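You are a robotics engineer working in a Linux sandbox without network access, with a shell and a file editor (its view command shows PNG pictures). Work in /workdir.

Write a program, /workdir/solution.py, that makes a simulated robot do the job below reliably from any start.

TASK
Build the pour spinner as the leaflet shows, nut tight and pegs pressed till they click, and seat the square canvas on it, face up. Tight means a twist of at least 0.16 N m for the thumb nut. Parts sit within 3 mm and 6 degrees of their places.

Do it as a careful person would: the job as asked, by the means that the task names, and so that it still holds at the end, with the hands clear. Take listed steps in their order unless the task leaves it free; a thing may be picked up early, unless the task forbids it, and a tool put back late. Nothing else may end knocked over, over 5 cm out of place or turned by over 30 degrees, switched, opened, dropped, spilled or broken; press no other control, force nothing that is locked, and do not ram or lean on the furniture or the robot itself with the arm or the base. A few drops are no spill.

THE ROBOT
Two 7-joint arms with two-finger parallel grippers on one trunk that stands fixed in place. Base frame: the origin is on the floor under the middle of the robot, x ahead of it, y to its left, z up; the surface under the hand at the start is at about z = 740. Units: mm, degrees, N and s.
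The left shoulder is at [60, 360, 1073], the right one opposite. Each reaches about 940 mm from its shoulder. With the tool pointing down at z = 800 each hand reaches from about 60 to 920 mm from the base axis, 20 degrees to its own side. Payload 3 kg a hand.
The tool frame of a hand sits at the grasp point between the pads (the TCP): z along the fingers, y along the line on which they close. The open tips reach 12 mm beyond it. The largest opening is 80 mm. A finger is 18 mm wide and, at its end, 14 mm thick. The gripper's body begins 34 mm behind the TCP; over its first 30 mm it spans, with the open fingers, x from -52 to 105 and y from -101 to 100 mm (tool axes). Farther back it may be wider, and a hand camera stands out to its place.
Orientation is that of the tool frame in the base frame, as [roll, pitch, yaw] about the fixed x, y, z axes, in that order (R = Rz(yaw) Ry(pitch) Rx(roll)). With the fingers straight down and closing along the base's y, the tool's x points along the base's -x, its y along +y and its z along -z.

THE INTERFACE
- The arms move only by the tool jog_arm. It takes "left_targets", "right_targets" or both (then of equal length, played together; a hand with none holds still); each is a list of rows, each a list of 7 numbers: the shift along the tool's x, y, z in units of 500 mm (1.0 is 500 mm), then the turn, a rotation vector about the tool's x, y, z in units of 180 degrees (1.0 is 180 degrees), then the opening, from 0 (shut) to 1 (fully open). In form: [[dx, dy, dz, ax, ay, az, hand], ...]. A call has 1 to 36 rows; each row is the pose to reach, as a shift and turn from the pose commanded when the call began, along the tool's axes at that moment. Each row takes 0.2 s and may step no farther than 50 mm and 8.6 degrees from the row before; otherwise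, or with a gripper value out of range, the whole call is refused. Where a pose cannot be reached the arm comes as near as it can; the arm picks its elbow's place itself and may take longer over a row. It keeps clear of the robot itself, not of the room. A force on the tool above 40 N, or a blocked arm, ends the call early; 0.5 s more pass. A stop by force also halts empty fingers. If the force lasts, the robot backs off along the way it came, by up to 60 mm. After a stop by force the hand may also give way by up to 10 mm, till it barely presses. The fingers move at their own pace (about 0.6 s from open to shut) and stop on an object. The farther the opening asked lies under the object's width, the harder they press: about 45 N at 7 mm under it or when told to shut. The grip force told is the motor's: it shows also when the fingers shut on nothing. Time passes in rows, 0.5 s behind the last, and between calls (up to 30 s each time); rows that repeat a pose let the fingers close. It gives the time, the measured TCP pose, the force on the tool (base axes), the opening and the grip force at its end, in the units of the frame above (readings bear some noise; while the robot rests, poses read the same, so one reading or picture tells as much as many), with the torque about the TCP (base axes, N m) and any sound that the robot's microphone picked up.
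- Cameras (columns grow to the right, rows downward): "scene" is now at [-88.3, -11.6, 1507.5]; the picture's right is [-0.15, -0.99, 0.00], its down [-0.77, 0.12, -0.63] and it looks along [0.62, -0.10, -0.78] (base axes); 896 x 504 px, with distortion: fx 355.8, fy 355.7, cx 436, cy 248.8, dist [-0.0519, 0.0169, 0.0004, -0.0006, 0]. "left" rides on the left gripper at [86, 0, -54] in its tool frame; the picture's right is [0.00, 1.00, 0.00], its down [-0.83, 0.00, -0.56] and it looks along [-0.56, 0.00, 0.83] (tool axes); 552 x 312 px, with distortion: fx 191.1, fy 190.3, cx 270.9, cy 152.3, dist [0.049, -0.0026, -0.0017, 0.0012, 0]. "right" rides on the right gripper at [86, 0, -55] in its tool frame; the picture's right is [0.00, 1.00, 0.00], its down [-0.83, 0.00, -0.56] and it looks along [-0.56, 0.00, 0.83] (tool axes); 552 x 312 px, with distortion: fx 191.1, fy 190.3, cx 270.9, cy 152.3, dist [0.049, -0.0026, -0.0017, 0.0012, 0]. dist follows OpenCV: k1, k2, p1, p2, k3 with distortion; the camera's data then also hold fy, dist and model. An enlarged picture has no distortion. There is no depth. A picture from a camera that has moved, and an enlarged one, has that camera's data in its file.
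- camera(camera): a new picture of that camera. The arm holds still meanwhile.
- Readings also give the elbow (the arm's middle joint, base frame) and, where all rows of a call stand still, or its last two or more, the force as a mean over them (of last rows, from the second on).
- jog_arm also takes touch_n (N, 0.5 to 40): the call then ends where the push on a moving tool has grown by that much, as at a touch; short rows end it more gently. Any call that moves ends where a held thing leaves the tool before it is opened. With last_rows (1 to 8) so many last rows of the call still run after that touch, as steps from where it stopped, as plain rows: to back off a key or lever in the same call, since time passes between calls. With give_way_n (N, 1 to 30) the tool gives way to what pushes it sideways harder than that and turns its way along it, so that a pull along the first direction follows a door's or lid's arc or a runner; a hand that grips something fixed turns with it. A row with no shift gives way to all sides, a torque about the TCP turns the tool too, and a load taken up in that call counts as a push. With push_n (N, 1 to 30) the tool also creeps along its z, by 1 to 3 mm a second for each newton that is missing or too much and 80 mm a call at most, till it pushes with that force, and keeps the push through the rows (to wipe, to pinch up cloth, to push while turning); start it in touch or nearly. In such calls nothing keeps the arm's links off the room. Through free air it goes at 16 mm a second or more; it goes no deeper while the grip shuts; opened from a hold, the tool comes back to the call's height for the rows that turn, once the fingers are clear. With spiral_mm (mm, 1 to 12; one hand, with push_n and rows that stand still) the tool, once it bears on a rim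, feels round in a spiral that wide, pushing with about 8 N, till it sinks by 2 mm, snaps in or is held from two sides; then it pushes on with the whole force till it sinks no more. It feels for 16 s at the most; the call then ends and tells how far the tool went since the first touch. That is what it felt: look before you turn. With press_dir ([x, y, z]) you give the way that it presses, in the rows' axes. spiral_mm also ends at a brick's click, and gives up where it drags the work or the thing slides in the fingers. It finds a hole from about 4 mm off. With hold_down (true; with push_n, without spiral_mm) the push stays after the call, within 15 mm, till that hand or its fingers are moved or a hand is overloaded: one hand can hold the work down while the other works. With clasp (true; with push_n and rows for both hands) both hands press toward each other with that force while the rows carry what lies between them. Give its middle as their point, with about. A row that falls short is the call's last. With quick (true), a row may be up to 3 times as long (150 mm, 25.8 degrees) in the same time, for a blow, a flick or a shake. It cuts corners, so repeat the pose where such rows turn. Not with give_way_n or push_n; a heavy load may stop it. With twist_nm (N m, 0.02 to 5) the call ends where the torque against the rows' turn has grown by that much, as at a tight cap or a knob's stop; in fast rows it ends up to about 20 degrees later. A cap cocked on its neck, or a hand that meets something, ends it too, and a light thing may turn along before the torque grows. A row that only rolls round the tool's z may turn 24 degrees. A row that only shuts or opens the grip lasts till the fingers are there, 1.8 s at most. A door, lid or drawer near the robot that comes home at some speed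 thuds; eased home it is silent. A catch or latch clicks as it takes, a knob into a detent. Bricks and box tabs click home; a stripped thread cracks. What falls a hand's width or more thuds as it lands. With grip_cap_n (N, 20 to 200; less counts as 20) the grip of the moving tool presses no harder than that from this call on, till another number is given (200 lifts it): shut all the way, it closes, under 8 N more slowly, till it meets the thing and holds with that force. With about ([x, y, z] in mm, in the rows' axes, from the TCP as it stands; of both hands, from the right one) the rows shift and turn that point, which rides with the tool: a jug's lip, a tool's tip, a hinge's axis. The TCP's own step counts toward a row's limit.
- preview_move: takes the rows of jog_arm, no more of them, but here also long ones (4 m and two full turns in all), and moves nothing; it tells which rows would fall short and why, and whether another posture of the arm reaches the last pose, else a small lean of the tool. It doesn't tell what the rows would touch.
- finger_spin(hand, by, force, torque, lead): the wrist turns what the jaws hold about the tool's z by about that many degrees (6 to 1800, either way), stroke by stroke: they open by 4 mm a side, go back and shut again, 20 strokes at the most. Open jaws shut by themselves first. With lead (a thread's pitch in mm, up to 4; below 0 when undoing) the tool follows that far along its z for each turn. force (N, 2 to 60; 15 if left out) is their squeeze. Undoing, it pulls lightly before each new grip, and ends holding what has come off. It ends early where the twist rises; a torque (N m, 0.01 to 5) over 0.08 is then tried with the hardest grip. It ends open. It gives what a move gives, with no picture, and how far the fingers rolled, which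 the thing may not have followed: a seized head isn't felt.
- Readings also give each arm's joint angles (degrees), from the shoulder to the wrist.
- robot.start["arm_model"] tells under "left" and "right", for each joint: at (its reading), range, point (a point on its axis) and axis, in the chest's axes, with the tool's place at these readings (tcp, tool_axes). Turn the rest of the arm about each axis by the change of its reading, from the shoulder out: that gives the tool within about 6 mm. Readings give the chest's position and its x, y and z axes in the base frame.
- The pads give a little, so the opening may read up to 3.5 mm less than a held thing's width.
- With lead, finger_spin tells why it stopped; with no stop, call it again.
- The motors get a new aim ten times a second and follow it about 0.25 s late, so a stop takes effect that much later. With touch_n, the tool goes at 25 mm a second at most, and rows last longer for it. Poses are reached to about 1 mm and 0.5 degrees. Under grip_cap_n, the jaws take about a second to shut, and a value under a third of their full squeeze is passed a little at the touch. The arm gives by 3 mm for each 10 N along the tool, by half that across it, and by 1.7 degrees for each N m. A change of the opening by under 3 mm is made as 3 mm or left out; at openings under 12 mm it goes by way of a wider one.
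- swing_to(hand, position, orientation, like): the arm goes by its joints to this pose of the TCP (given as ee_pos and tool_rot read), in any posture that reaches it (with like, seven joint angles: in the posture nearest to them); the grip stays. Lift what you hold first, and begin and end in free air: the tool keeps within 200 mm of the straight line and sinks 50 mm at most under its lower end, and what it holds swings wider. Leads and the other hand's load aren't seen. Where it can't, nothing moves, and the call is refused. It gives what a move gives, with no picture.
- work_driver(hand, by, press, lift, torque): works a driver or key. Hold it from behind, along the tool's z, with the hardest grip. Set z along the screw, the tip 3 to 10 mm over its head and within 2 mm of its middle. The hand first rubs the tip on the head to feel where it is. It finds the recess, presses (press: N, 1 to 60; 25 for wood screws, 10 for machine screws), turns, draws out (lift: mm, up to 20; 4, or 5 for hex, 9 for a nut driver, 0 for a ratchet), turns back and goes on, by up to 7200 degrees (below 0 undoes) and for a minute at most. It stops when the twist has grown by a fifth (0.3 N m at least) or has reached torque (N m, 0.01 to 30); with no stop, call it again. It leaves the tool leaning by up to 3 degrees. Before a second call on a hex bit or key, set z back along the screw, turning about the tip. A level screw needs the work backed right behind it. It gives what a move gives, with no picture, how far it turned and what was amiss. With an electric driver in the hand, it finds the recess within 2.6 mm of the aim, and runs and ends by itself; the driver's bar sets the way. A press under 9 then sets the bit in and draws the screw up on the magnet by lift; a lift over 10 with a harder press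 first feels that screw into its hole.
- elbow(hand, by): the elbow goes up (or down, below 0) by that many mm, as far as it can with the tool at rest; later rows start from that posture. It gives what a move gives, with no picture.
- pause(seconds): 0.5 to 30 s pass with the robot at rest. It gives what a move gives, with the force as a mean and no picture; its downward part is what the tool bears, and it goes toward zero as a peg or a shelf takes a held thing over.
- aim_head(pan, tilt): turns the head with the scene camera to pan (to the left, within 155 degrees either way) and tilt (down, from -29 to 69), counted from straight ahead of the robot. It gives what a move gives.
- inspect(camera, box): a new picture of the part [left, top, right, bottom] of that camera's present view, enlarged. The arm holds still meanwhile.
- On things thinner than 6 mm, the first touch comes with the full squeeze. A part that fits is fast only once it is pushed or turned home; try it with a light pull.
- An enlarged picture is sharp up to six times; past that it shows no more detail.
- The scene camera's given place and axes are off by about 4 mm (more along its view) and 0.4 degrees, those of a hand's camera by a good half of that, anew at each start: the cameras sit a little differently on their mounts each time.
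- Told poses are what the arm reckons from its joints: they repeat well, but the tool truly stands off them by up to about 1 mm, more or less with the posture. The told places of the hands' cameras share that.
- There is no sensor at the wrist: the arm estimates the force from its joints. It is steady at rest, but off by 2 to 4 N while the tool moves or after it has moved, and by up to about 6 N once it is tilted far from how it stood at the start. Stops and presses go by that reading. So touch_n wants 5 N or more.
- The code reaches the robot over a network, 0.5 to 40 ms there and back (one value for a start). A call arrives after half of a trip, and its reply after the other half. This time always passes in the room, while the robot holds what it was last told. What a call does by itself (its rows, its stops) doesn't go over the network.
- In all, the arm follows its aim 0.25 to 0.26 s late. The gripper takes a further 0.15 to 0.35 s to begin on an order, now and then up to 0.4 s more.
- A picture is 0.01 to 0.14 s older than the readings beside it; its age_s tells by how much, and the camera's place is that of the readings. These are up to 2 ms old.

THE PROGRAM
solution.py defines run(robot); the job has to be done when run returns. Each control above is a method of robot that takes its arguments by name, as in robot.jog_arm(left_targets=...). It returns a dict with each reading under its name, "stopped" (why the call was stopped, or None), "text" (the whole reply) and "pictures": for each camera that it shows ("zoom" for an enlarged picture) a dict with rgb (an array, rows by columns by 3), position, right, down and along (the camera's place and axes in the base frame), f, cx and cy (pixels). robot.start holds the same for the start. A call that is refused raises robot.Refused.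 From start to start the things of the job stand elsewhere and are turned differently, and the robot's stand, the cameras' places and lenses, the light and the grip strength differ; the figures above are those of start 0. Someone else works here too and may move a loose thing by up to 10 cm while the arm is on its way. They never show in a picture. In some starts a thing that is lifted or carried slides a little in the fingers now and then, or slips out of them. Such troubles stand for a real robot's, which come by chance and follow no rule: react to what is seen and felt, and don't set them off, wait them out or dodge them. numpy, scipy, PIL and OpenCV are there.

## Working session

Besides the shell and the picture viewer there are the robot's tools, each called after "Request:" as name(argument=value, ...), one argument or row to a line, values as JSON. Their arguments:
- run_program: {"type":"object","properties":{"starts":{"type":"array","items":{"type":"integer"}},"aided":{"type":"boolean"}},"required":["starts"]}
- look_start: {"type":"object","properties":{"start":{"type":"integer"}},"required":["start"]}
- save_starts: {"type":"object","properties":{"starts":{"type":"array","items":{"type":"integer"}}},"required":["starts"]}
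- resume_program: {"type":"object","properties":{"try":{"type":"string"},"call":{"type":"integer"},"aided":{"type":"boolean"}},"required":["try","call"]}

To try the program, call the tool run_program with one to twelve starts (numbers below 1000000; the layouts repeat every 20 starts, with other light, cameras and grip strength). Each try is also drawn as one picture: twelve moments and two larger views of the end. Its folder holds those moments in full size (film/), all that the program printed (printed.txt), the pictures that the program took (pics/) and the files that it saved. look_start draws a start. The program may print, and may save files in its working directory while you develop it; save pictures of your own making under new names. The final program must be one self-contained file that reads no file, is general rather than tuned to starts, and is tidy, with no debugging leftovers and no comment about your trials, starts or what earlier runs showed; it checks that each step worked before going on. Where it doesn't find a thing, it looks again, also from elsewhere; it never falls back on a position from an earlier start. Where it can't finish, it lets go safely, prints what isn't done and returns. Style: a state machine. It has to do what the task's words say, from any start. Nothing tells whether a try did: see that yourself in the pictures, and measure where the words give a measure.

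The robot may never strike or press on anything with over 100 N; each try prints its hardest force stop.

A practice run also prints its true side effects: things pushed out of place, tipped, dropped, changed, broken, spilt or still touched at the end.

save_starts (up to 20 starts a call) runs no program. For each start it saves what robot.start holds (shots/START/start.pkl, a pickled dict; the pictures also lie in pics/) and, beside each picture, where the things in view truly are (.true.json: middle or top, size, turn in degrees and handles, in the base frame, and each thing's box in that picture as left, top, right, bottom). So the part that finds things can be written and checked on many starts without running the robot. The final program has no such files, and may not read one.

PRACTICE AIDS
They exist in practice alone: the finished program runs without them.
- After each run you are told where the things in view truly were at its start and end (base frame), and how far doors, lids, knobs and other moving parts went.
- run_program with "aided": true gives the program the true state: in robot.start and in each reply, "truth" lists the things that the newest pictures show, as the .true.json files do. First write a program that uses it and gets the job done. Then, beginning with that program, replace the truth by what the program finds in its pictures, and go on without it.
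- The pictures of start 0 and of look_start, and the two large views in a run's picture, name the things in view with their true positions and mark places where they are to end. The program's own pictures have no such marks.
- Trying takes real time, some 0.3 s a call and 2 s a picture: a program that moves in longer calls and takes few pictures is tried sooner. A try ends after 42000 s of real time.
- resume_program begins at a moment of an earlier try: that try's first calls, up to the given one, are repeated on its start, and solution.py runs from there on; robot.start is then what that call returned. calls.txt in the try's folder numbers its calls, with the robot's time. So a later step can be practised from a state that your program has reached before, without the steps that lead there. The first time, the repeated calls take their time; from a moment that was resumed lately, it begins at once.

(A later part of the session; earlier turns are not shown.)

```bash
        bench, base = self.bench, self.bench.base
        self.travel(overhead(base.pose.p + UP * 50), WIDE_OPEN)
        guesses = around(base.pose, 8) + [find_flat(self.arm.look_wide(), "base", bench.z).pose]
        fit = refine_any(base.shape, guesses, [self.arm.look_at(base.corners, 40)], ROUND_ON_SUPPORT, reach=6)
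        shifted = norm(fit.pose.p - base.pose.p) > 2.5
        if shifted:
            bench.move_base(fit.pose.p)
        if len(bench.fitted) > 1:
            self.look_at_cross()
        if shifted:
            bench.move_base(self.measure_base())

    def measure_grip(self, view):
        """Sees how the part sits in the fingers now, for it may have slid. Tells whether it shows clearly."""
        tool, shape = self.arm.pose, self.part.shape
        fit = refine(shape, tool @ self.grip, [view], (5, 0.5, 0.05, 0.05, 0.05, 0.3), tool.R)
        if fit.score < 0.85:
            guesses = [tool @ Pose((along, 0, down), turn((0, pitch, 0))) @ self.grip
                       for along, down, pitch in product((-6, 0, 6), (0, 2.5, 5), (-12, 0, 12))]
            slid = refine_any(shape, guesses, [view], (9, 0.5, 9, 0.3, 15, 0.3), axes=tool.R)
            fit = slid if slid.score > fit.score + 0.08 else fit
        self.grip = tool.inv() @ fit.pose
        view.cover.add(shape, fit.pose, edges=False)
        return convincing(self.part.kind, fit)

    def measure_pin(self, view):
        """Moves the seat onto the spindle or stud as it shows beside the held part. Tells whether it does."""
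        carriers = self.bench.cross if self.part.kind == "peg" else [self.bench.base]
        carrier = min(carriers, key=lambda thing: abs(thing.pose.inv()(self.seat.p)[1]))
        view.cover.add(shape_of(thing for thing in self.bench.fitted if thing is not carrier), Pose(), edges=False)
        fit = refine(carrier.shape, carrier.pose, [view], (2, 2, 0.02, 0.02, 0.02, 0.02), reach=2)
        if fit.score > 0.6:
            self.seat = fit.pose @ carrier.pose.inv() @ self.seat
        return fit.score > 0.6

    def measure_canvas(self, freedom):
        canvas = self.part
        self.travel(overhead(canvas.middle), WIDE_OPEN)
        view = self.arm.look_at(canvas.corners, 20)
        fit = refine_any(canvas.shape, around(canvas.pose, 10), [view], freedom, enough=0.8, reach=8)
        if not convincing("canvas", fit):
            raise Trouble("the canvas is not where it was")
        canvas.pose = fit.pose

EOF
cat > src/70_job.py <<'EOF'

# ------------------------------------------------------------------ the job

PALM_DEPTH, THREAD_PITCH, NUT_TORQUE = 34.0, 1.25, 0.27
GRIPPED_PRESS, FULL_PRESS, ROUND_SPIKE = 22, 33, 13.0
AIM_SPREAD = (0, 0, -0.4, 0.4, 0, -0.8, 0.8)
MOVES_PER_STEP = 120


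class State(Enum):
    SURVEY = auto()
    NEXT_STEP = auto()
    APPROACH = auto()
    GRASP = auto()
    SET_DOWN = auto()
    OFFER = auto()
    INSERT = auto()
    SCREW_DOWN = auto()
    PRESS_HOME = auto()
    LIFT_OFF = auto()
    LET_GO = auto()
    CHECK = auto()
    REFASTEN = auto()
    TAKE_CANVAS = auto()
    SEAT_CANVAS = auto()
    CHECK_CANVAS = auto()
    RECOVER = auto()
    REVIEW = auto()
    SEARCH = auto()
    EXAMINE = auto()
    MAKE_ROOM = auto()
    FINISH = auto()
    DONE = auto()


class Builder(Worker):
    """The state machine. Each state is the method of the same name, and returns the state to go on with."""

    def __init__(self, robot):
        super().__init__(robot)
        self.plan = self.trouble = None
        self.moves, self.misses, self.fastened = 0, 0, False
        self.shifted, self.clues = [], []

    def run(self, state=State.SURVEY):
        while state is not State.DONE:
            self.moves += 1
            if self.moves > MOVES_PER_STEP:
                state = State.FINISH
            try:
                state = getattr(self, state.name.lower())()
            except (Trouble, self.robot.Refused) as trouble:
                self.trouble, state = trouble, State.RECOVER

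    # -------------------------------------------------------------- taking a part

    def survey(self):
        for arm in self.arms:
            arm.move(arm.aim.at_height(arm.parking.p[2]), arm.parking)
        for pan in (None, -25, 10):
            if pan is not None:
                self.robot.aim_head(pan=pan, tilt=48)
            seen = find_flat(self.head.look_wide(), "base", BENCH_GUESS)
            if seen.score > 0.7:
                break
        else:
            raise Trouble("the base is not to be seen")
        views = self.overlook(seen.pose.p)
        self.bench = Bench(level(refine(SHAPES["base"], seen.pose, views[-1:], ROUND_ON_SUPPORT, reach=20).pose.p))
        base = level(self.measure_base())
        self.head.agree(level(seen.pose.p), base)
        self.bench = bench = Bench(base)
        self.park()
        views.insert(0, self.work_area())
        heights = carve_heights(views, bench.z)
        leaflet = refine(SHAPES["leaflet"], find_leaflet(heights, base).pose, views, ON_SUPPORT, reach=10).pose
        canvas = find_flat(views[0], "canvas", bench.z + REST_TOP).pose
        canvas = refine(SHAPES["canvas"], canvas, views, ON_SUPPORT, reach=6).pose
        bench.leaflet, bench.rest = Thing("leaflet", leaflet), Thing("rest", canvas.at_height(bench.z))
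        bench.loose.append(Thing("canvas", canvas))
        self.take_stock(views)
        bench.set_clutter(heights)
        return State.NEXT_STEP

    def in_the_way(self):
        """Small parts that the finished cross would keep the hand from."""
        base = self.bench.base.pose.p
        cross = [Thing("blue arm", level(base + UP * SEATS["canvas"], yaw)) for yaw in (45, -45)]
        return [part for part in self.bench.loose
                if part.kind in FASTENERS and part not in self.shifted and norm(part.middle - base) < 215
                and all(cost > 1 for cost, *_ in Planner(self.bench, part, self.fitter, cross).grasps())]

    def choose(self, part):
        return Planner(self.bench, part, self.fitter).plan(self.arms, shift=part.stray or part.kind != STEPS[self.step])

    def next_step(self):
        if self.step == len(STEPS):
            return State.FINISH
        kind = STEPS[self.step]
        parts = (kind == "blue arm" and self.in_the_way()) or self.bench.stock(kind)
        if not parts:
            return State.SEARCH
        if kind == "canvas":
            self.part = parts[0]
            return State.TAKE_CANVAS

        def effort(part):
            plan = self.choose(part)
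            return (not part.stray, part.pose.tilt > 4, plan.cost) if plan else (math.inf,)

        self.part = min(parts, key=effort)
        return State.APPROACH

    def approach(self):
        """Hovers over the part and looks at it again, for it may have been moved."""
        part = self.part
        self.plan = first = self.choose(part)
        if first is None:
            return State.MAKE_ROOM if part.stray else self.doubt(part)
        self.use(first.arm)
        self.travel(first.grasp.raised(HOVER), first.width + JAW_PLAY)
        view = self.look_at(part.corners, 18)
        something_there = colour_share(view, part.kind, part.pose) > 0.4
        if part.stray:
            return State.GRASP
        pose = self.locate(part, view)
        if pose is None and something_there:
            return self.doubt(part)
        if pose is None:
            self.empty_places.append(part.middle)
            return State.SEARCH
        part.pose = pose
        self.plan = self.choose(part)
        if self.plan and self.plan.arm is self.arm and max(self.plan.grasp.gap(first.grasp)) < 20:
            return State.GRASP
        return State.APPROACH

    def grasp(self):
        arm, part, grasp, width = self.arm, self.part, self.plan.grasp, self.plan.width
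        arm.opening = min(width + JAW_PLAY, WIDE_OPEN)
        arm.move(grasp.raised(HOVER), grasp.raised(32), step=15)
        if arm.feel(grasp, step=3 if part.stray else 5, force=8) > 3 + 2 * part.stray:
            raise Trouble("the fingers met something on their way down")
        arm.grip(*((width / 3, width + 8) if part.stray else (width - 5, width + 3)))
        self.grip, self.fastened = Pose(arm.pose.p, grasp.R).inv() @ part.pose, False
        if not part.stray:
            self.withdraw()
        elif not self.ease_up(HOVER):
            raise Trouble(f"the {part.kind} is caught")
        return State.OFFER if self.plan.release is None else State.SET_DOWN

    def set_down(self):
        """Sets the held part down in the open, as upright as can be, or lays the canvas back on its rest."""
        arm, part, bench = self.arm, self.part, self.bench
        if part.kind == "canvas":
            self.lay_canvas(edges_of(bench.rest.pose.raised(REST_TOP), arm), bench.rest.corners, bench.terrain(part))
            return State.NEXT_STEP
        _, release = Planner(bench, part, self.fitter).release(arm, arm.joints, arm.aim, self.grip, round(arm.width))
        if release is None:
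            raise Trouble("there is no room to set the part down")
        self.travel(release.raised(26))
        arm.feel(release, step=3)
        part.pose, part.stray = arm.pose @ self.grip, False
        arm.open(round(arm.width) + 2 * JAW_PLAY, rows=3)
        if part.pose.tilt < 35:
            part.pose = level(part.pose.p, part.pose.yaw).at_height(bench.z)
        self.withdraw()
        self.shifted.append(part)
        return State.NEXT_STEP if part.corners[:, 2].min() < bench.z + 10 else State.SEARCH

    # -------------------------------------------------------------- fitting it

    @property
    def pin_top(self):
        return SEATS["peg"] + STUD_HEIGHT if self.part.kind == "peg" else SPINDLE_TOP

    def offer(self):
        """Holds the part over its pin, and measures both."""
        kind, taken = self.part.kind, self.grip
        if kind in ("peg", *ARMS):
            self.seat = self.free_seats(kind)[0]
            self.travel(self.holding_at(self.pin_top + 22) @ Pose((0, 45 * (kind == "blue arm"), 0)))
            self.look_at_cross()
        self.seat = self.free_seats(kind)[0]
        self.travel(self.holding_at(self.pin_top + 22))
        held = (self.arm.pose @ self.grip)(self.part.shape.corners.clip(-35, 35))
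        view = self.arm.look_at(np.vstack([held, self.seat.at_height(self.bench.z + SPINDLE_SHOULDER).p]), 14)
        if not self.measure_grip(view) or taken.gap(self.grip)[1] > (4 if kind in FASTENERS else 12):
            return State.SET_DOWN
        if kind in FASTENERS and not self.measure_pin(view) and kind == "peg":
            return self.missed()
        return State.INSERT

    def missed(self):
        self.misses += 1
        if self.misses % 4 == 0:
            raise Trouble(f"the {self.part.kind} does not find its pin")
        return State.OFFER

    def insert(self):
        """Leads the part onto its pin. The palm keeps the ring from being led home; it slides the last bit."""
        arm, kind = self.arm, self.part.kind
        aside = Pose((AIM_SPREAD[self.misses % len(AIM_SPREAD)], 0, 0))
        arm.home_in(self.holding_at(self.pin_top + 1.2) @ aside, self.grip.p, 0.25 if kind in FASTENERS else 0.45)
        arm.heard = ""
        depth = max(SEATS[kind] - 1, SPINDLE_TOP + 2.5 - PALM_DEPTH - self.grip.p[2])
        self.lower_to(depth)
        if kind == "peg":
            return State.PRESS_HOME
        entered = SPINDLE_TOP - 2 if kind == "nut" else depth + 3.5
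        for radius in (2.5, 2.5, 3.5, 2.5):
            if self.height_held() > entered:
                arm.rub(radius)
                self.lower_to(depth)
        if self.height_held() > entered:
            return State.LIFT_OFF
        return State.SCREW_DOWN if kind == "nut" else State.LET_GO

    def screw_down(self):
        """A single rise of the twist may be a stiff spot; the nut is tight when it rises twice in a row."""
        arm, rises = self.arm, 0
        start, arm.held_width = arm.pose, None
        for _ in range(8):
            arm.command("finger_spin", by=1800, force=15, torque=NUT_TORQUE, lead=THREAD_PITCH)
            arm.opening = round(arm.width)
            if (arm.stopped and "twist" not in arm.stopped) or self.height_held() < SEATS["nut"] - 5:
                break
            rises = rises + 1 if arm.stopped else 0
            if rises == 2:
                self.fastened = True
                return State.LET_GO
            arm.move(*arm.chain.sweep(arm.aim, start.at_height(arm.aim.p[2])))
        raise Trouble("the nut did not come tight")

    def press_home(self):
        """Pushes the peg till it is heard to snap in. The cross tips a little, and the hand leans with it."""
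        arm, axis, start = self.arm, self.bench.base.pose.p, self.arm.aim
        lean = turn(2.0 * unit(np.cross(UP, self.seat.p - axis)))
        limit = GRIPPED_PRESS if arm.held_width else FULL_PRESS
        arm.jog([start.turned(lean, self.seat.p).raised(-3)] * 2)
        for _ in range(14):
            snapped = "snap" in arm.heard
            arm.jog([arm.aim.raised(-depth) for depth in (1, 2, 2.5 + 1.5 * snapped)])
            beside_hole = arm.force[2] > 9 and self.height_held() > SEATS["peg"] + 1.5
            if snapped or beside_hole or arm.stopped or norm(arm.force) > limit:
                break
        arm.follow([start], 3)
        self.fastened = "snap" in arm.heard
        if not self.fastened:
            return State.LIFT_OFF if beside_hole and arm.held_width else State.LET_GO
        arm.follow([self.holding_at(SEATS["peg"])], 2)
        drift = wrap(bearing(self.seat.p - axis) - 45, 90)
        self.swing(-drift)
        self.seat = self.seat.turned(turn(-drift * UP), axis)
        return State.LET_GO

    def lift_off(self):
        """Takes the part back up, to aim anew. One that holds on to its pin is left there."""
        self.arm.jog([self.arm.aim.raised(3)])
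        if not self.ease_up(self.pin_top + 8 - self.height_held()):
            self.arm.jog([self.arm.aim.raised(-4)])
            return State.LET_GO
        self.arm.settle()
        return self.missed()

    def let_go(self):
        self.part.pose = self.arm.pose @ self.grip
        self.arm.open(WIDTHS[self.part.kind] + JAW_PLAY)
        self.withdraw(self.bench.z + 135 - self.arm.aim.p[2])
        self.arm.settle()
        return State.CHECK

    def check(self):
        part = self.part
        seat = level(self.seat.p, part.pose.yaw)
        view = self.look_at(seat(part.shape.corners), 12)
        fit = refine_any(part.shape, map(seat.raised, range(0, 16, 3)), [view], ON_PIN, enough=0.7)
        offset = fit.pose.p - seat.p
        if fit.score < 0.5 or norm(offset[:2]) > 2.5 or colour_share(view, part.kind, fit.pose) < 0.5:
            raise Trouble(f"the {part.kind} does not sit on its pin")
        part.pose, home = level(fit.pose.p, fit.pose.yaw), offset[2] < 2.5
        if part.kind in FASTENERS and not (home and self.fastened):
            return State.REFASTEN
        if not home:
            part.stray = True
            return State.APPROACH
        part.pose = level(seat.p, fit.pose.yaw)
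        return self.step_done()

    def refasten(self):
        """Returns to a part that is on its pin but not fast: round the nut, or onto the shoulder of the peg."""
        arm, is_nut, height = self.arm, self.part.kind == "nut", self.part.pose.p[2] - self.bench.z
        self.seat = level(self.part.pose.p, self.seat.yaw).at_height(self.seat.p[2])
        self.grip = Pose(UP * (FINGERTIP + (2 if is_nut else PEG_BODY)), fingers_down(0)).inv()
        self.travel(self.holding_at(height + 25), WIDTHS["nut"] + JAW_PLAY if is_nut else ROUND_SPIKE)
        arm.home_in(self.holding_at(height + 14), self.grip.p, 0.45)
        arm.heard = ""
        self.lower_to(height if is_nut else SEATS["peg"] - 1)
        if is_nut and self.fastened:
            start = arm.pose
            arm.command("finger_spin", by=-720, force=30, lead=-THREAD_PITCH)
            arm.open(WIDTHS["nut"] + JAW_PLAY)
            arm.move(*arm.chain.sweep(arm.aim, start.at_height(arm.aim.p[2])))
        return State.SCREW_DOWN if is_nut else State.PRESS_HOME

    def step_done(self):
        self.bench.loose.remove(self.part)
        self.bench.fitted.append(self.part)
        self.step, self.moves, self.misses, self.fastened = self.step + 1, 0, 0, False
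        self.empty_places.clear()
        return State.NEXT_STEP

    # -------------------------------------------------------------- the canvas

    def take_canvas(self):
        """A canvas that has strayed from its rest is laid back on it first, so that the cross can be seen."""
        bench, canvas = self.bench, self.part
        if not canvas.stray:
            self.measure_spinner()
            if abs(wrap(self.drift(), 90)) > 5:
                self.turn_cross(-wrap(self.drift(), 90))
                return State.TAKE_CANVAS
            self.measure_canvas(ON_SUPPORT)
        options = [Scoop(cost + abs(along - 9) / 5 + flip / 15 + DETOUR_COST * (arm is self.helper),
                         arm, frame, edge_hold(along, flip + 180 * (arm is self.helper)))
                   for arm in self.arms for cost, frame in edges_of(canvas.pose, arm)
                   for along, flip in product((9, -9, 34, -34, 62, -62), (0, 180))]
        self.plan = way = plan_scoop(options, (canvas if canvas.stray else bench.rest).corners, bench.terrain(canvas))
        self.use(way.arm)
        arm = self.arm
        self.travel(way.beside.raised(30), WIDE_OPEN)
        if not canvas.stray:
            axis = bench.base.pose
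            rotor = shape_of(bench.fitted, axis)
            self.head.agree(refine(rotor, axis, [self.head.look_at(axis(rotor.corners), 15)], ON_SUPPORT).pose, axis)
        if arm.feel(way.beside, way.under, step=5, force=10) > 3 or arm.feel(way.pinch, step=5, force=12) > 3:
            raise Trouble("the hand met something at the canvas")
        arm.jog([arm.aim] * 8, np.linspace(WIDE_OPEN, CANVAS_THICKNESS + 2, 8))
        arm.grip(CANVAS_THICKNESS - 5, CANVAS_THICKNESS + 3)
        self.grip = way.hold.inv()
        self.withdraw(30)
        fit_to_seat = not canvas.stray and arm is self.fitter and abs(way.hold.p[1]) < 40
        return State.SEAT_CANVAS if fit_to_seat else State.SET_DOWN

    def lay_canvas(self, places, support, terrain):
        """Lays the canvas down, far side first, in the handiest of several poses that each come with a cost."""
        arm, canvas, hold = self.arm, self.part, self.plan.hold
        way = plan_scoop([Scoop(cost, arm, frame, hold) for cost, frame in places], support, terrain)
        tipped = way.pinch @ hold.inv()
        self.travel(tipped.raised(22) @ self.grip.inv())
        canvas.pose = arm.pose @ self.grip
        views = [arm.look_wide(), self.head.look_at(canvas.corners, 25)]
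        guesses = [arm.pose @ Pose(UP * out, turn((0, twist, 0))) @ self.grip
                   for twist, out in product((0, -4, 4, -8, 8, -14, 14), (4, 10))]
        fit = refine_any(canvas.shape, guesses, views, (9, 0.3, 9, 2, 9, 1), axes=arm.pose.R, reach=6)
        self.grip = arm.pose.inv() @ fit.pose
        pinch = tipped @ self.grip.inv()
        arm.move(pinch.raised(13), step=8)
        arm.settle()
        arm.feel(pinch.raised(11), pinch, step=2, force=5)
        arm.open(WIDE_OPEN, rows=10)
        canvas.pose, canvas.stray = way.canvas, False
        arm.feel(way.under, way.beside, step=5, force=10)
        self.withdraw(40)

    def seat_canvas(self):
        self.seat = self.free_seats("canvas")[0]
        pegs = shape_of(thing for thing in self.bench.fitted if thing.kind == "peg")
        self.lay_canvas([(0, self.seat)], pegs.corners, self.bench.ground(self.part))
        return State.CHECK_CANVAS

    def check_canvas(self):
        """The canvas lies level and low enough only with all four pegs in the corners of its frame."""
        self.use(self.fitter)
        self.measure_canvas(ANYWHERE)
        if norm(self.part.pose.p - self.seat.p) < 3 and self.part.pose.tilt < 1.5:
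            return self.step_done()
        self.part.stray = True
        return State.TAKE_CANVAS

    # -------------------------------------------------------------- setbacks and the end

    def free_hand(self):
        """Opens the hand and draws it back along its fingers, then up."""
        arm = self.arm
        at_canvas = angle_between(arm.aim.R[:, 2], -UP) > CAMERA_UP + 3
        arm.open(WIDE_OPEN if at_canvas else round(arm.width) + 4 + JAW_PLAY * bool(arm.held_width))
        arm.settle()
        arm.feel(arm.aim @ Pose(-UP * (35 if at_canvas else 2)), step=5, force=12)
        self.withdraw(max(0.0, self.bench.z + 135 - arm.aim.p[2]))

    def recover(self):
        if self.bench is None or self.bench.rest is None:
            return State.SURVEY
        if self.arm.held_width and self.ease_up(20):
            self.set_down()
        else:
            self.free_hand()
        return State.REVIEW

    def review(self):
        """After a setback, neither the spinner nor the part need be where they were."""
        if STEPS[self.step:] == ("canvas",):
            self.bench.loose.clear()
            return State.SEARCH
        self.measure_spinner()
        return self.doubt(self.part) if self.part in self.bench.loose and self.bench.rides(self.part) else State.SEARCH

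    def doubt(self, part):
        self.bench.loose.remove(part)
        self.clues = [(part.kind, part.middle)]
        return State.EXAMINE

    def missing(self):
        return [kind for kind, count in Counter(STEPS[self.step:]).items() if len(self.bench.stock(kind)) < count]

    def search(self):
        """Looks with the head, then with both hands, and at last for a part's colour and in the hidden corners."""
        bench, base = self.bench, self.bench.base.pose.p
        self.withdraw(max(0.0, bench.z + 220 - self.arm.aim.p[2]))
        self.park()
        views = [self.work_area()]
        self.take_stock(views)
        if self.missing():
            views += self.overlook(base)
            self.take_stock(views)
        if not self.missing():
            return State.NEXT_STEP
        kind = self.missing()[0]
        bulk = Bulk(views, kind, bench.lookalikes(kind), vec(*PLAN_START, bench.z + 6), vec(*PLAN_END, bench.z + 120), 6)
        corners = [base + 70 * heading(yaw) + UP * 20 for yaw in range(0, 360, 90)]
        corners += [bench.rest.pose(70 * heading(yaw) + UP * 12) for yaw in range(0, 360, 90)]
        self.clues = [(kind, place) for place in bulk.clumps(bench.vacant)[:4] + corners if self.worth_a_look(place)]
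        if self.clues:
            return State.EXAMINE
        self.trouble = f"a {kind} is not to be found"
        self.moves += MOVES_PER_STEP // 3
        self.empty_places.clear()
        return State.NEXT_STEP

    def examine(self):
        """Looks from all sides at a place where a part may lie askew."""
        bench, (kind, place) = self.bench, self.clues.pop(0)
        radius = SHAPES[kind].radius
        views = self.look_round(place, radius)
        low, high = place - (radius + 45), place + (radius + 45)
        bulk = Bulk(views, kind, bench.lookalikes(kind), vec(*low[:2], bench.z - 3), high, 2 + radius / 50)
        fit = best_fit(map(bulk.fit, bulk.clumps(bench.vacant)[:2]))
        if fit.score < (0.5 if kind in GREY_KINDS else 0.35):
            self.empty_places.append(place)
            return State.EXAMINE if self.clues else State.SEARCH
        self.part = part = Thing(kind, fit.pose, stray=True)
        bench.loose.append(part)
        if kind in ("ring", "canvas") and part.pose.tilt > 90:
            part.pose = part.pose.turned(turn(180 * part.pose.R[:, 0]), part.middle)
        for seat in self.free_seats(kind) if kind == STEPS[self.step] else []:
            if norm((part.pose.p - seat.p)[:2]) < 4 and abs(part.pose.p[2] - seat.p[2]) < 15 and part.pose.tilt < 8:
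                return self.check_again(seat)
        if kind == "canvas":
            part.stray = part.pose.tilt > 2 or abs(part.pose.p[2] - bench.z - REST_TOP) > 3
            for view in views:
                view.cover = shape_of([part])
            with suppress(Trouble):
                self.measure_cross(views)
        return State.NEXT_STEP

    def check_again(self, seat):
        self.seat = seat
        if self.part.kind == "canvas":
            return State.CHECK_CANVAS
        self.use(self.fitter)
        self.travel(Pose(seat.p, fingers_down(seat.yaw)).at_height(self.bench.z + 135))
        return State.CHECK

    def make_room(self):
        """For a part that the hand cannot get round: turns the cross, or pushes the part or the canvas away."""
        bench, part = self.bench, self.part
        offset = part.middle - bench.base.pose.p
        if bench.cross and norm(offset[:2]) < 150:
            angle = wrap(bearing(offset) - bench.cross[0].pose.yaw - 45, 90)
            if abs(angle) > 8 and offset[2] < SEATS["blue arm"]:
                self.turn_cross(angle)
                return State.APPROACH
        stroke = Planner(bench, part, self.fitter).stroke(self.arms, map(heading, range(0, 360, 20)), 50)
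        for canvas in bench.stock("canvas"):
            across = bench.rest.pose.R[:, 1]
            way = across * np.sign((bench.rest.pose.p - part.middle) @ across)
            length = REST_HALF_WIDTH - 11 - (canvas.pose.p - bench.rest.pose.p) @ way
            if stroke is None and length > 8 and norm(part.middle - canvas.middle) < CANVAS_HALF + 60:
                stroke, part = Planner(bench, canvas, self.fitter).stroke(self.arms, [way], length), canvas
        if stroke is None:
            self.trouble = f"the hand cannot get at a {self.part.kind}"
            self.shifted.append(self.part)
            self.moves += MOVES_PER_STEP // 4
            return State.SEARCH if self.part.kind == STEPS[self.step] else State.NEXT_STEP
        self.use(stroke.arm)
        self.travel(stroke.start.raised(30), 0)
        self.arm.feel(stroke.start, stroke.end, step=4, force=8)
        part.pose = part.pose.shifted((self.arm.pose.p - stroke.start.p) * (0.9, 0.9, 0))
        self.withdraw()
        return State.REVIEW

    def finish(self):
        if self.step < len(STEPS):
            print(f"Not fitted: {', '.join(STEPS[self.step:])}. Last trouble: {self.trouble}.")
        for last_move in (self.put_back, self.lower_and_open, self.park) if self.bench else ():
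            with suppress(Trouble, self.robot.Refused):
                last_move()
        return State.DONE

    def put_back(self):
        if self.arm.held_width:
            self.recover()

    def lower_and_open(self):
        if self.arm.held_width:
            self.arm.feel(self.arm.aim.at_height(self.bench.z))
            self.free_hand()


def run(robot):
    Builder(robot).run()
EOF
python3 - <<'EOF'
exec(open('/workdir/dev/ed.py').read())
sub('50_arm.py','''        openings = np.linspace(min(self.width, opening), opening, rows + 1)[1:]
''','''        openings = np.linspace(min(self.width, opening), opening, rows + 1)[1:].clip(0, WIDE_OPEN)
''')
h='/workdir/dev/hooks2.py'
sub(h,"""    if fr in ('find_parts', '<genexpr>') or""","""    if fr in ('find_parts', '<genexpr>', 'refine_any') or""")
sub(h,"""    _wrap_fn(None, 'refine', _show_refine)
""","""    _wrap_fn(None, 'refine', _show_refine)
    _wrap_fn(None, 'refine_any', lambda r, shape, *a: f'{__import__("sys")._getframe(2).f_code.co_name} {next((k for k, v in SHAPES.items() if v is shape), "")} s={r.score:.2f} {fmt(r.pose)}')
    _wrap_fn(Bulk, 'clumps', lambda r, *a: str([p.round().tolist() for p in r[:6]]))
    _wrap_fn(Planner, 'stroke', lambda r, *a: 'None' if r is None else f'{r.arm.name} cost {r.cost:.1f} {fmt(r.start)} to {r.end.p.round()}')
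""")
sub(h,"""    _wrap_fn(None, 'scoop', lambda r, *a: ' '.join(f'{p.p.round()} dip {90 - angle_between(p.R[:, 2], -UP):.1f}' for p in r))""","""    _wrap_fn(None, 'plan_scoop', lambda r, *a: f'{r.arm.name} cost {r.cost:.1f} yaw {r.canvas.yaw:.0f} along {r.hold.p[1]} ' + ' '.join(f'{p.p.round()} dip {90 - angle_between(p.R[:, 2], -UP):.1f}' for p in r[4:]))""")
sub(h,"""        b.__dict__.setdefault('misses', 0)
""","""        for k, v in dict(fastened=False, clues=[], empty_places=[]).items(): b.__dict__.setdefault(k, v)
        if 'fixtures' in vars(b.bench):
            b.bench.rest = vars(b.bench).pop('fixtures')[1]; b.bench.leaflet = Thing('leaflet', level(b.bench.base.pose.p + (150, 0, 0)))
            for t in b.bench.fixtures + b.bench.loose + b.bench.fitted: t.stray = False
""")
sub(h,"if len(_LOG) < 7: print","if len(_LOG) < _SHOW: print")
sub(h,"if len(_LOG) > 12: self.moves = 999","if len(_LOG) > _ABORT: self.moves = 999")
sub(h,"_RESUME = None\n","_RESUME, _SHOW, _ABORT = None, 7, 20\n")
sub('/workdir/dev/sm.py',"recover='REC',","recover='REC',review='r',examine='X',make_room='ROOM',refasten='FAST',lift_off='^',")
sub('/workdir/dev/sm.py',"search='SEARCH'","search='S'")
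sub('/workdir/dev/sm.py',"if s in('SEARCH','REC')","if s in('X','REC','ROOM','FAST')")
sub('/workdir/dev/sm.py',r"r'refine (\w+) ",r"r'refine(?:_any)? (\w+) ")
sub('/workdir/dev/sm.py',"''.join(out)[:420]","''.join(out).replace('REC@','!').replace('@','')[:520]")
EOF
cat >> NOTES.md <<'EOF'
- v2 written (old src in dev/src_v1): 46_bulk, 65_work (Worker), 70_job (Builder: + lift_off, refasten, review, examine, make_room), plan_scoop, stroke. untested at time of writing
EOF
python3 dev/build.py 019_start20 270 && python3 -m pyflakes solution.py 2>/dev/null | head
```

```text
resume at 270 press_home 672121
```

Request:
resume_program(
  try="019_start20",
  call=270,
  aided=true,
)

```text
start 20: the program ran to its end; ended at 1101 s after 297 calls; force stops 0; side effects: none; picture: runs/020_start20/film.png
truly, at the start (base frame, mm): thrust ring middle [392.0, 100.0, 746.0], turned 77.0 degrees; slotted hub middle [373.0, -226.0, 754.0], turned 141.0 degrees; blue spinner arm middle [567.0, 65.0, 753.0], turned -1.0 degrees; orange spinner arm middle [630.0, 115.0, 753.0], turned 3.0 degrees; square canvas middle [630.0, -332.0, 783.0], turned -93.0 degrees; thumb nut middle [488.0, -221.0, 747.0], turned -94.0 degrees; canvas peg middle [662.0, 168.0, 752.0], turned 112.0 degrees; canvas peg middle [356.0, -45.0, 752.0], turned 66.0 degrees; canvas peg middle [722.0, -133.0, 752.0], turned -120.0 degrees; canvas peg middle [461.0, -343.0, 752.0], turned 35.0 degrees; long whisk middle [635.0, 233.0, 841.0], turned -90.0 degrees; canvas rest middle [630.0, -332.0, 757.0], turned -93.0 degrees; red-tipped battery middle [635.0, 285.0, 771.0], turned -90.0 degrees; whisk holder middle [635.0, 280.0, 814.0], turned -90.0 degrees; red-tipped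 battery middle [635.0, 330.0, 771.0], turned -90.0 degrees; battery cap middle [510.0, 235.0, 752.0], turned -90.0 degrees
truly, at the end (base frame, mm): blue spinner arm middle [610.0, -91.0, 805.0], turned 134.0 degrees; orange spinner arm middle [610.0, -90.0, 805.0], turned -136.0 degrees; square canvas middle [611.0, -91.0, 837.0], turned -91.0 degrees; canvas peg middle [673.0, -30.0, 823.0], turned 77.0 degrees; canvas peg middle [671.0, -154.0, 823.0], turned 2.0 degrees; mixer arm middle [485.0, 634.0, 750.0], turned -90.0 degrees; green mixing beaker middle [510.0, 320.0, 779.0], turned -90.0 degrees; mixer stand base middle [595.0, 474.0, 764.0], turned -90.0 degrees; long whisk middle [635.0, 233.0, 841.0], turned -90.0 degrees; red-tipped battery middle [635.0, 330.0, 771.0], turned -90.0 degrees; canvas rest middle [630.0, -332.0, 757.0], turned -93.0 degrees; battery cap middle [510.0, 235.0, 752.0], turned -90.0 degrees; red-tipped battery middle [635.0, 285.0, 771.0], turned -90.0 degrees
[301] check peg: the peg does not sit on its pin
[329] check peg: the peg does not sit on its pin
[357] check peg: the peg does not sit on its pin
[456] grasp peg: the fingers did not close on the part
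steps done 10 cpu 82
```

```bash
cd /workdir && ls && ls src dev runs | head -150 && wc -l src/*
```

```text
dev
pics
runs
shots
solution.py
src
start0
dev:
H0.pkl
a1.py
a2.py
a3.py
a4.py
a5.py
a6.py
a7.py
a8.py
a9.py
base.py
build.py
e1.py
ed.py
ex3.py
exp.sh
hooks.py
hooks2.py
lib0.py
m1.py
m2.py
m3.py
meas.py
mont.py
pm.py
pp.py
sl.py
sm.py
src_v1
t1.py
t2.py
t3.py
t4.py
t5.py
t6.py
t7.py
t8.py
tr.sh
x1.py

runs:
002_start1
003_start0
004_start0
005_start0
006_start0
007_start0
008_start0
009_start0
010_start0
010_start1
010_start3
010_start4
010_start5
010_start6
011_start0
012_start0
012_start4
013_start4
014_start4
015_start0
016_start4
017_start0
017_start1
017_start2
017_start3
017_start5
017_start6
017_start7
017_start8
017_start9
018_start0
019_start20
019_start21
019_start22
019_start23
019_start24
019_start25
019_start26
019_start27
019_start28
019_start29
019_start40
019_start41
020_start20

src:
00_head.py
10_geom.py
20_shape.py
25_kit.py
30_kin.py
40_view.py
45_fit.py
46_bulk.py
50_arm.py
55_bench.py
58_plan.py
65_work.py
70_job.py
    15 src/00_head.py
   107 src/10_geom.py
   116 src/20_shape.py
   113 src/25_kit.py
    71 src/30_kin.py
   123 src/40_view.py
   231 src/45_fit.py
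    52 src/46_bulk.py
   174 src/50_arm.py
   156 src/55_bench.py
   218 src/58_plan.py
   280 src/65_work.py
   522 src/70_job.py
  2178 total
```

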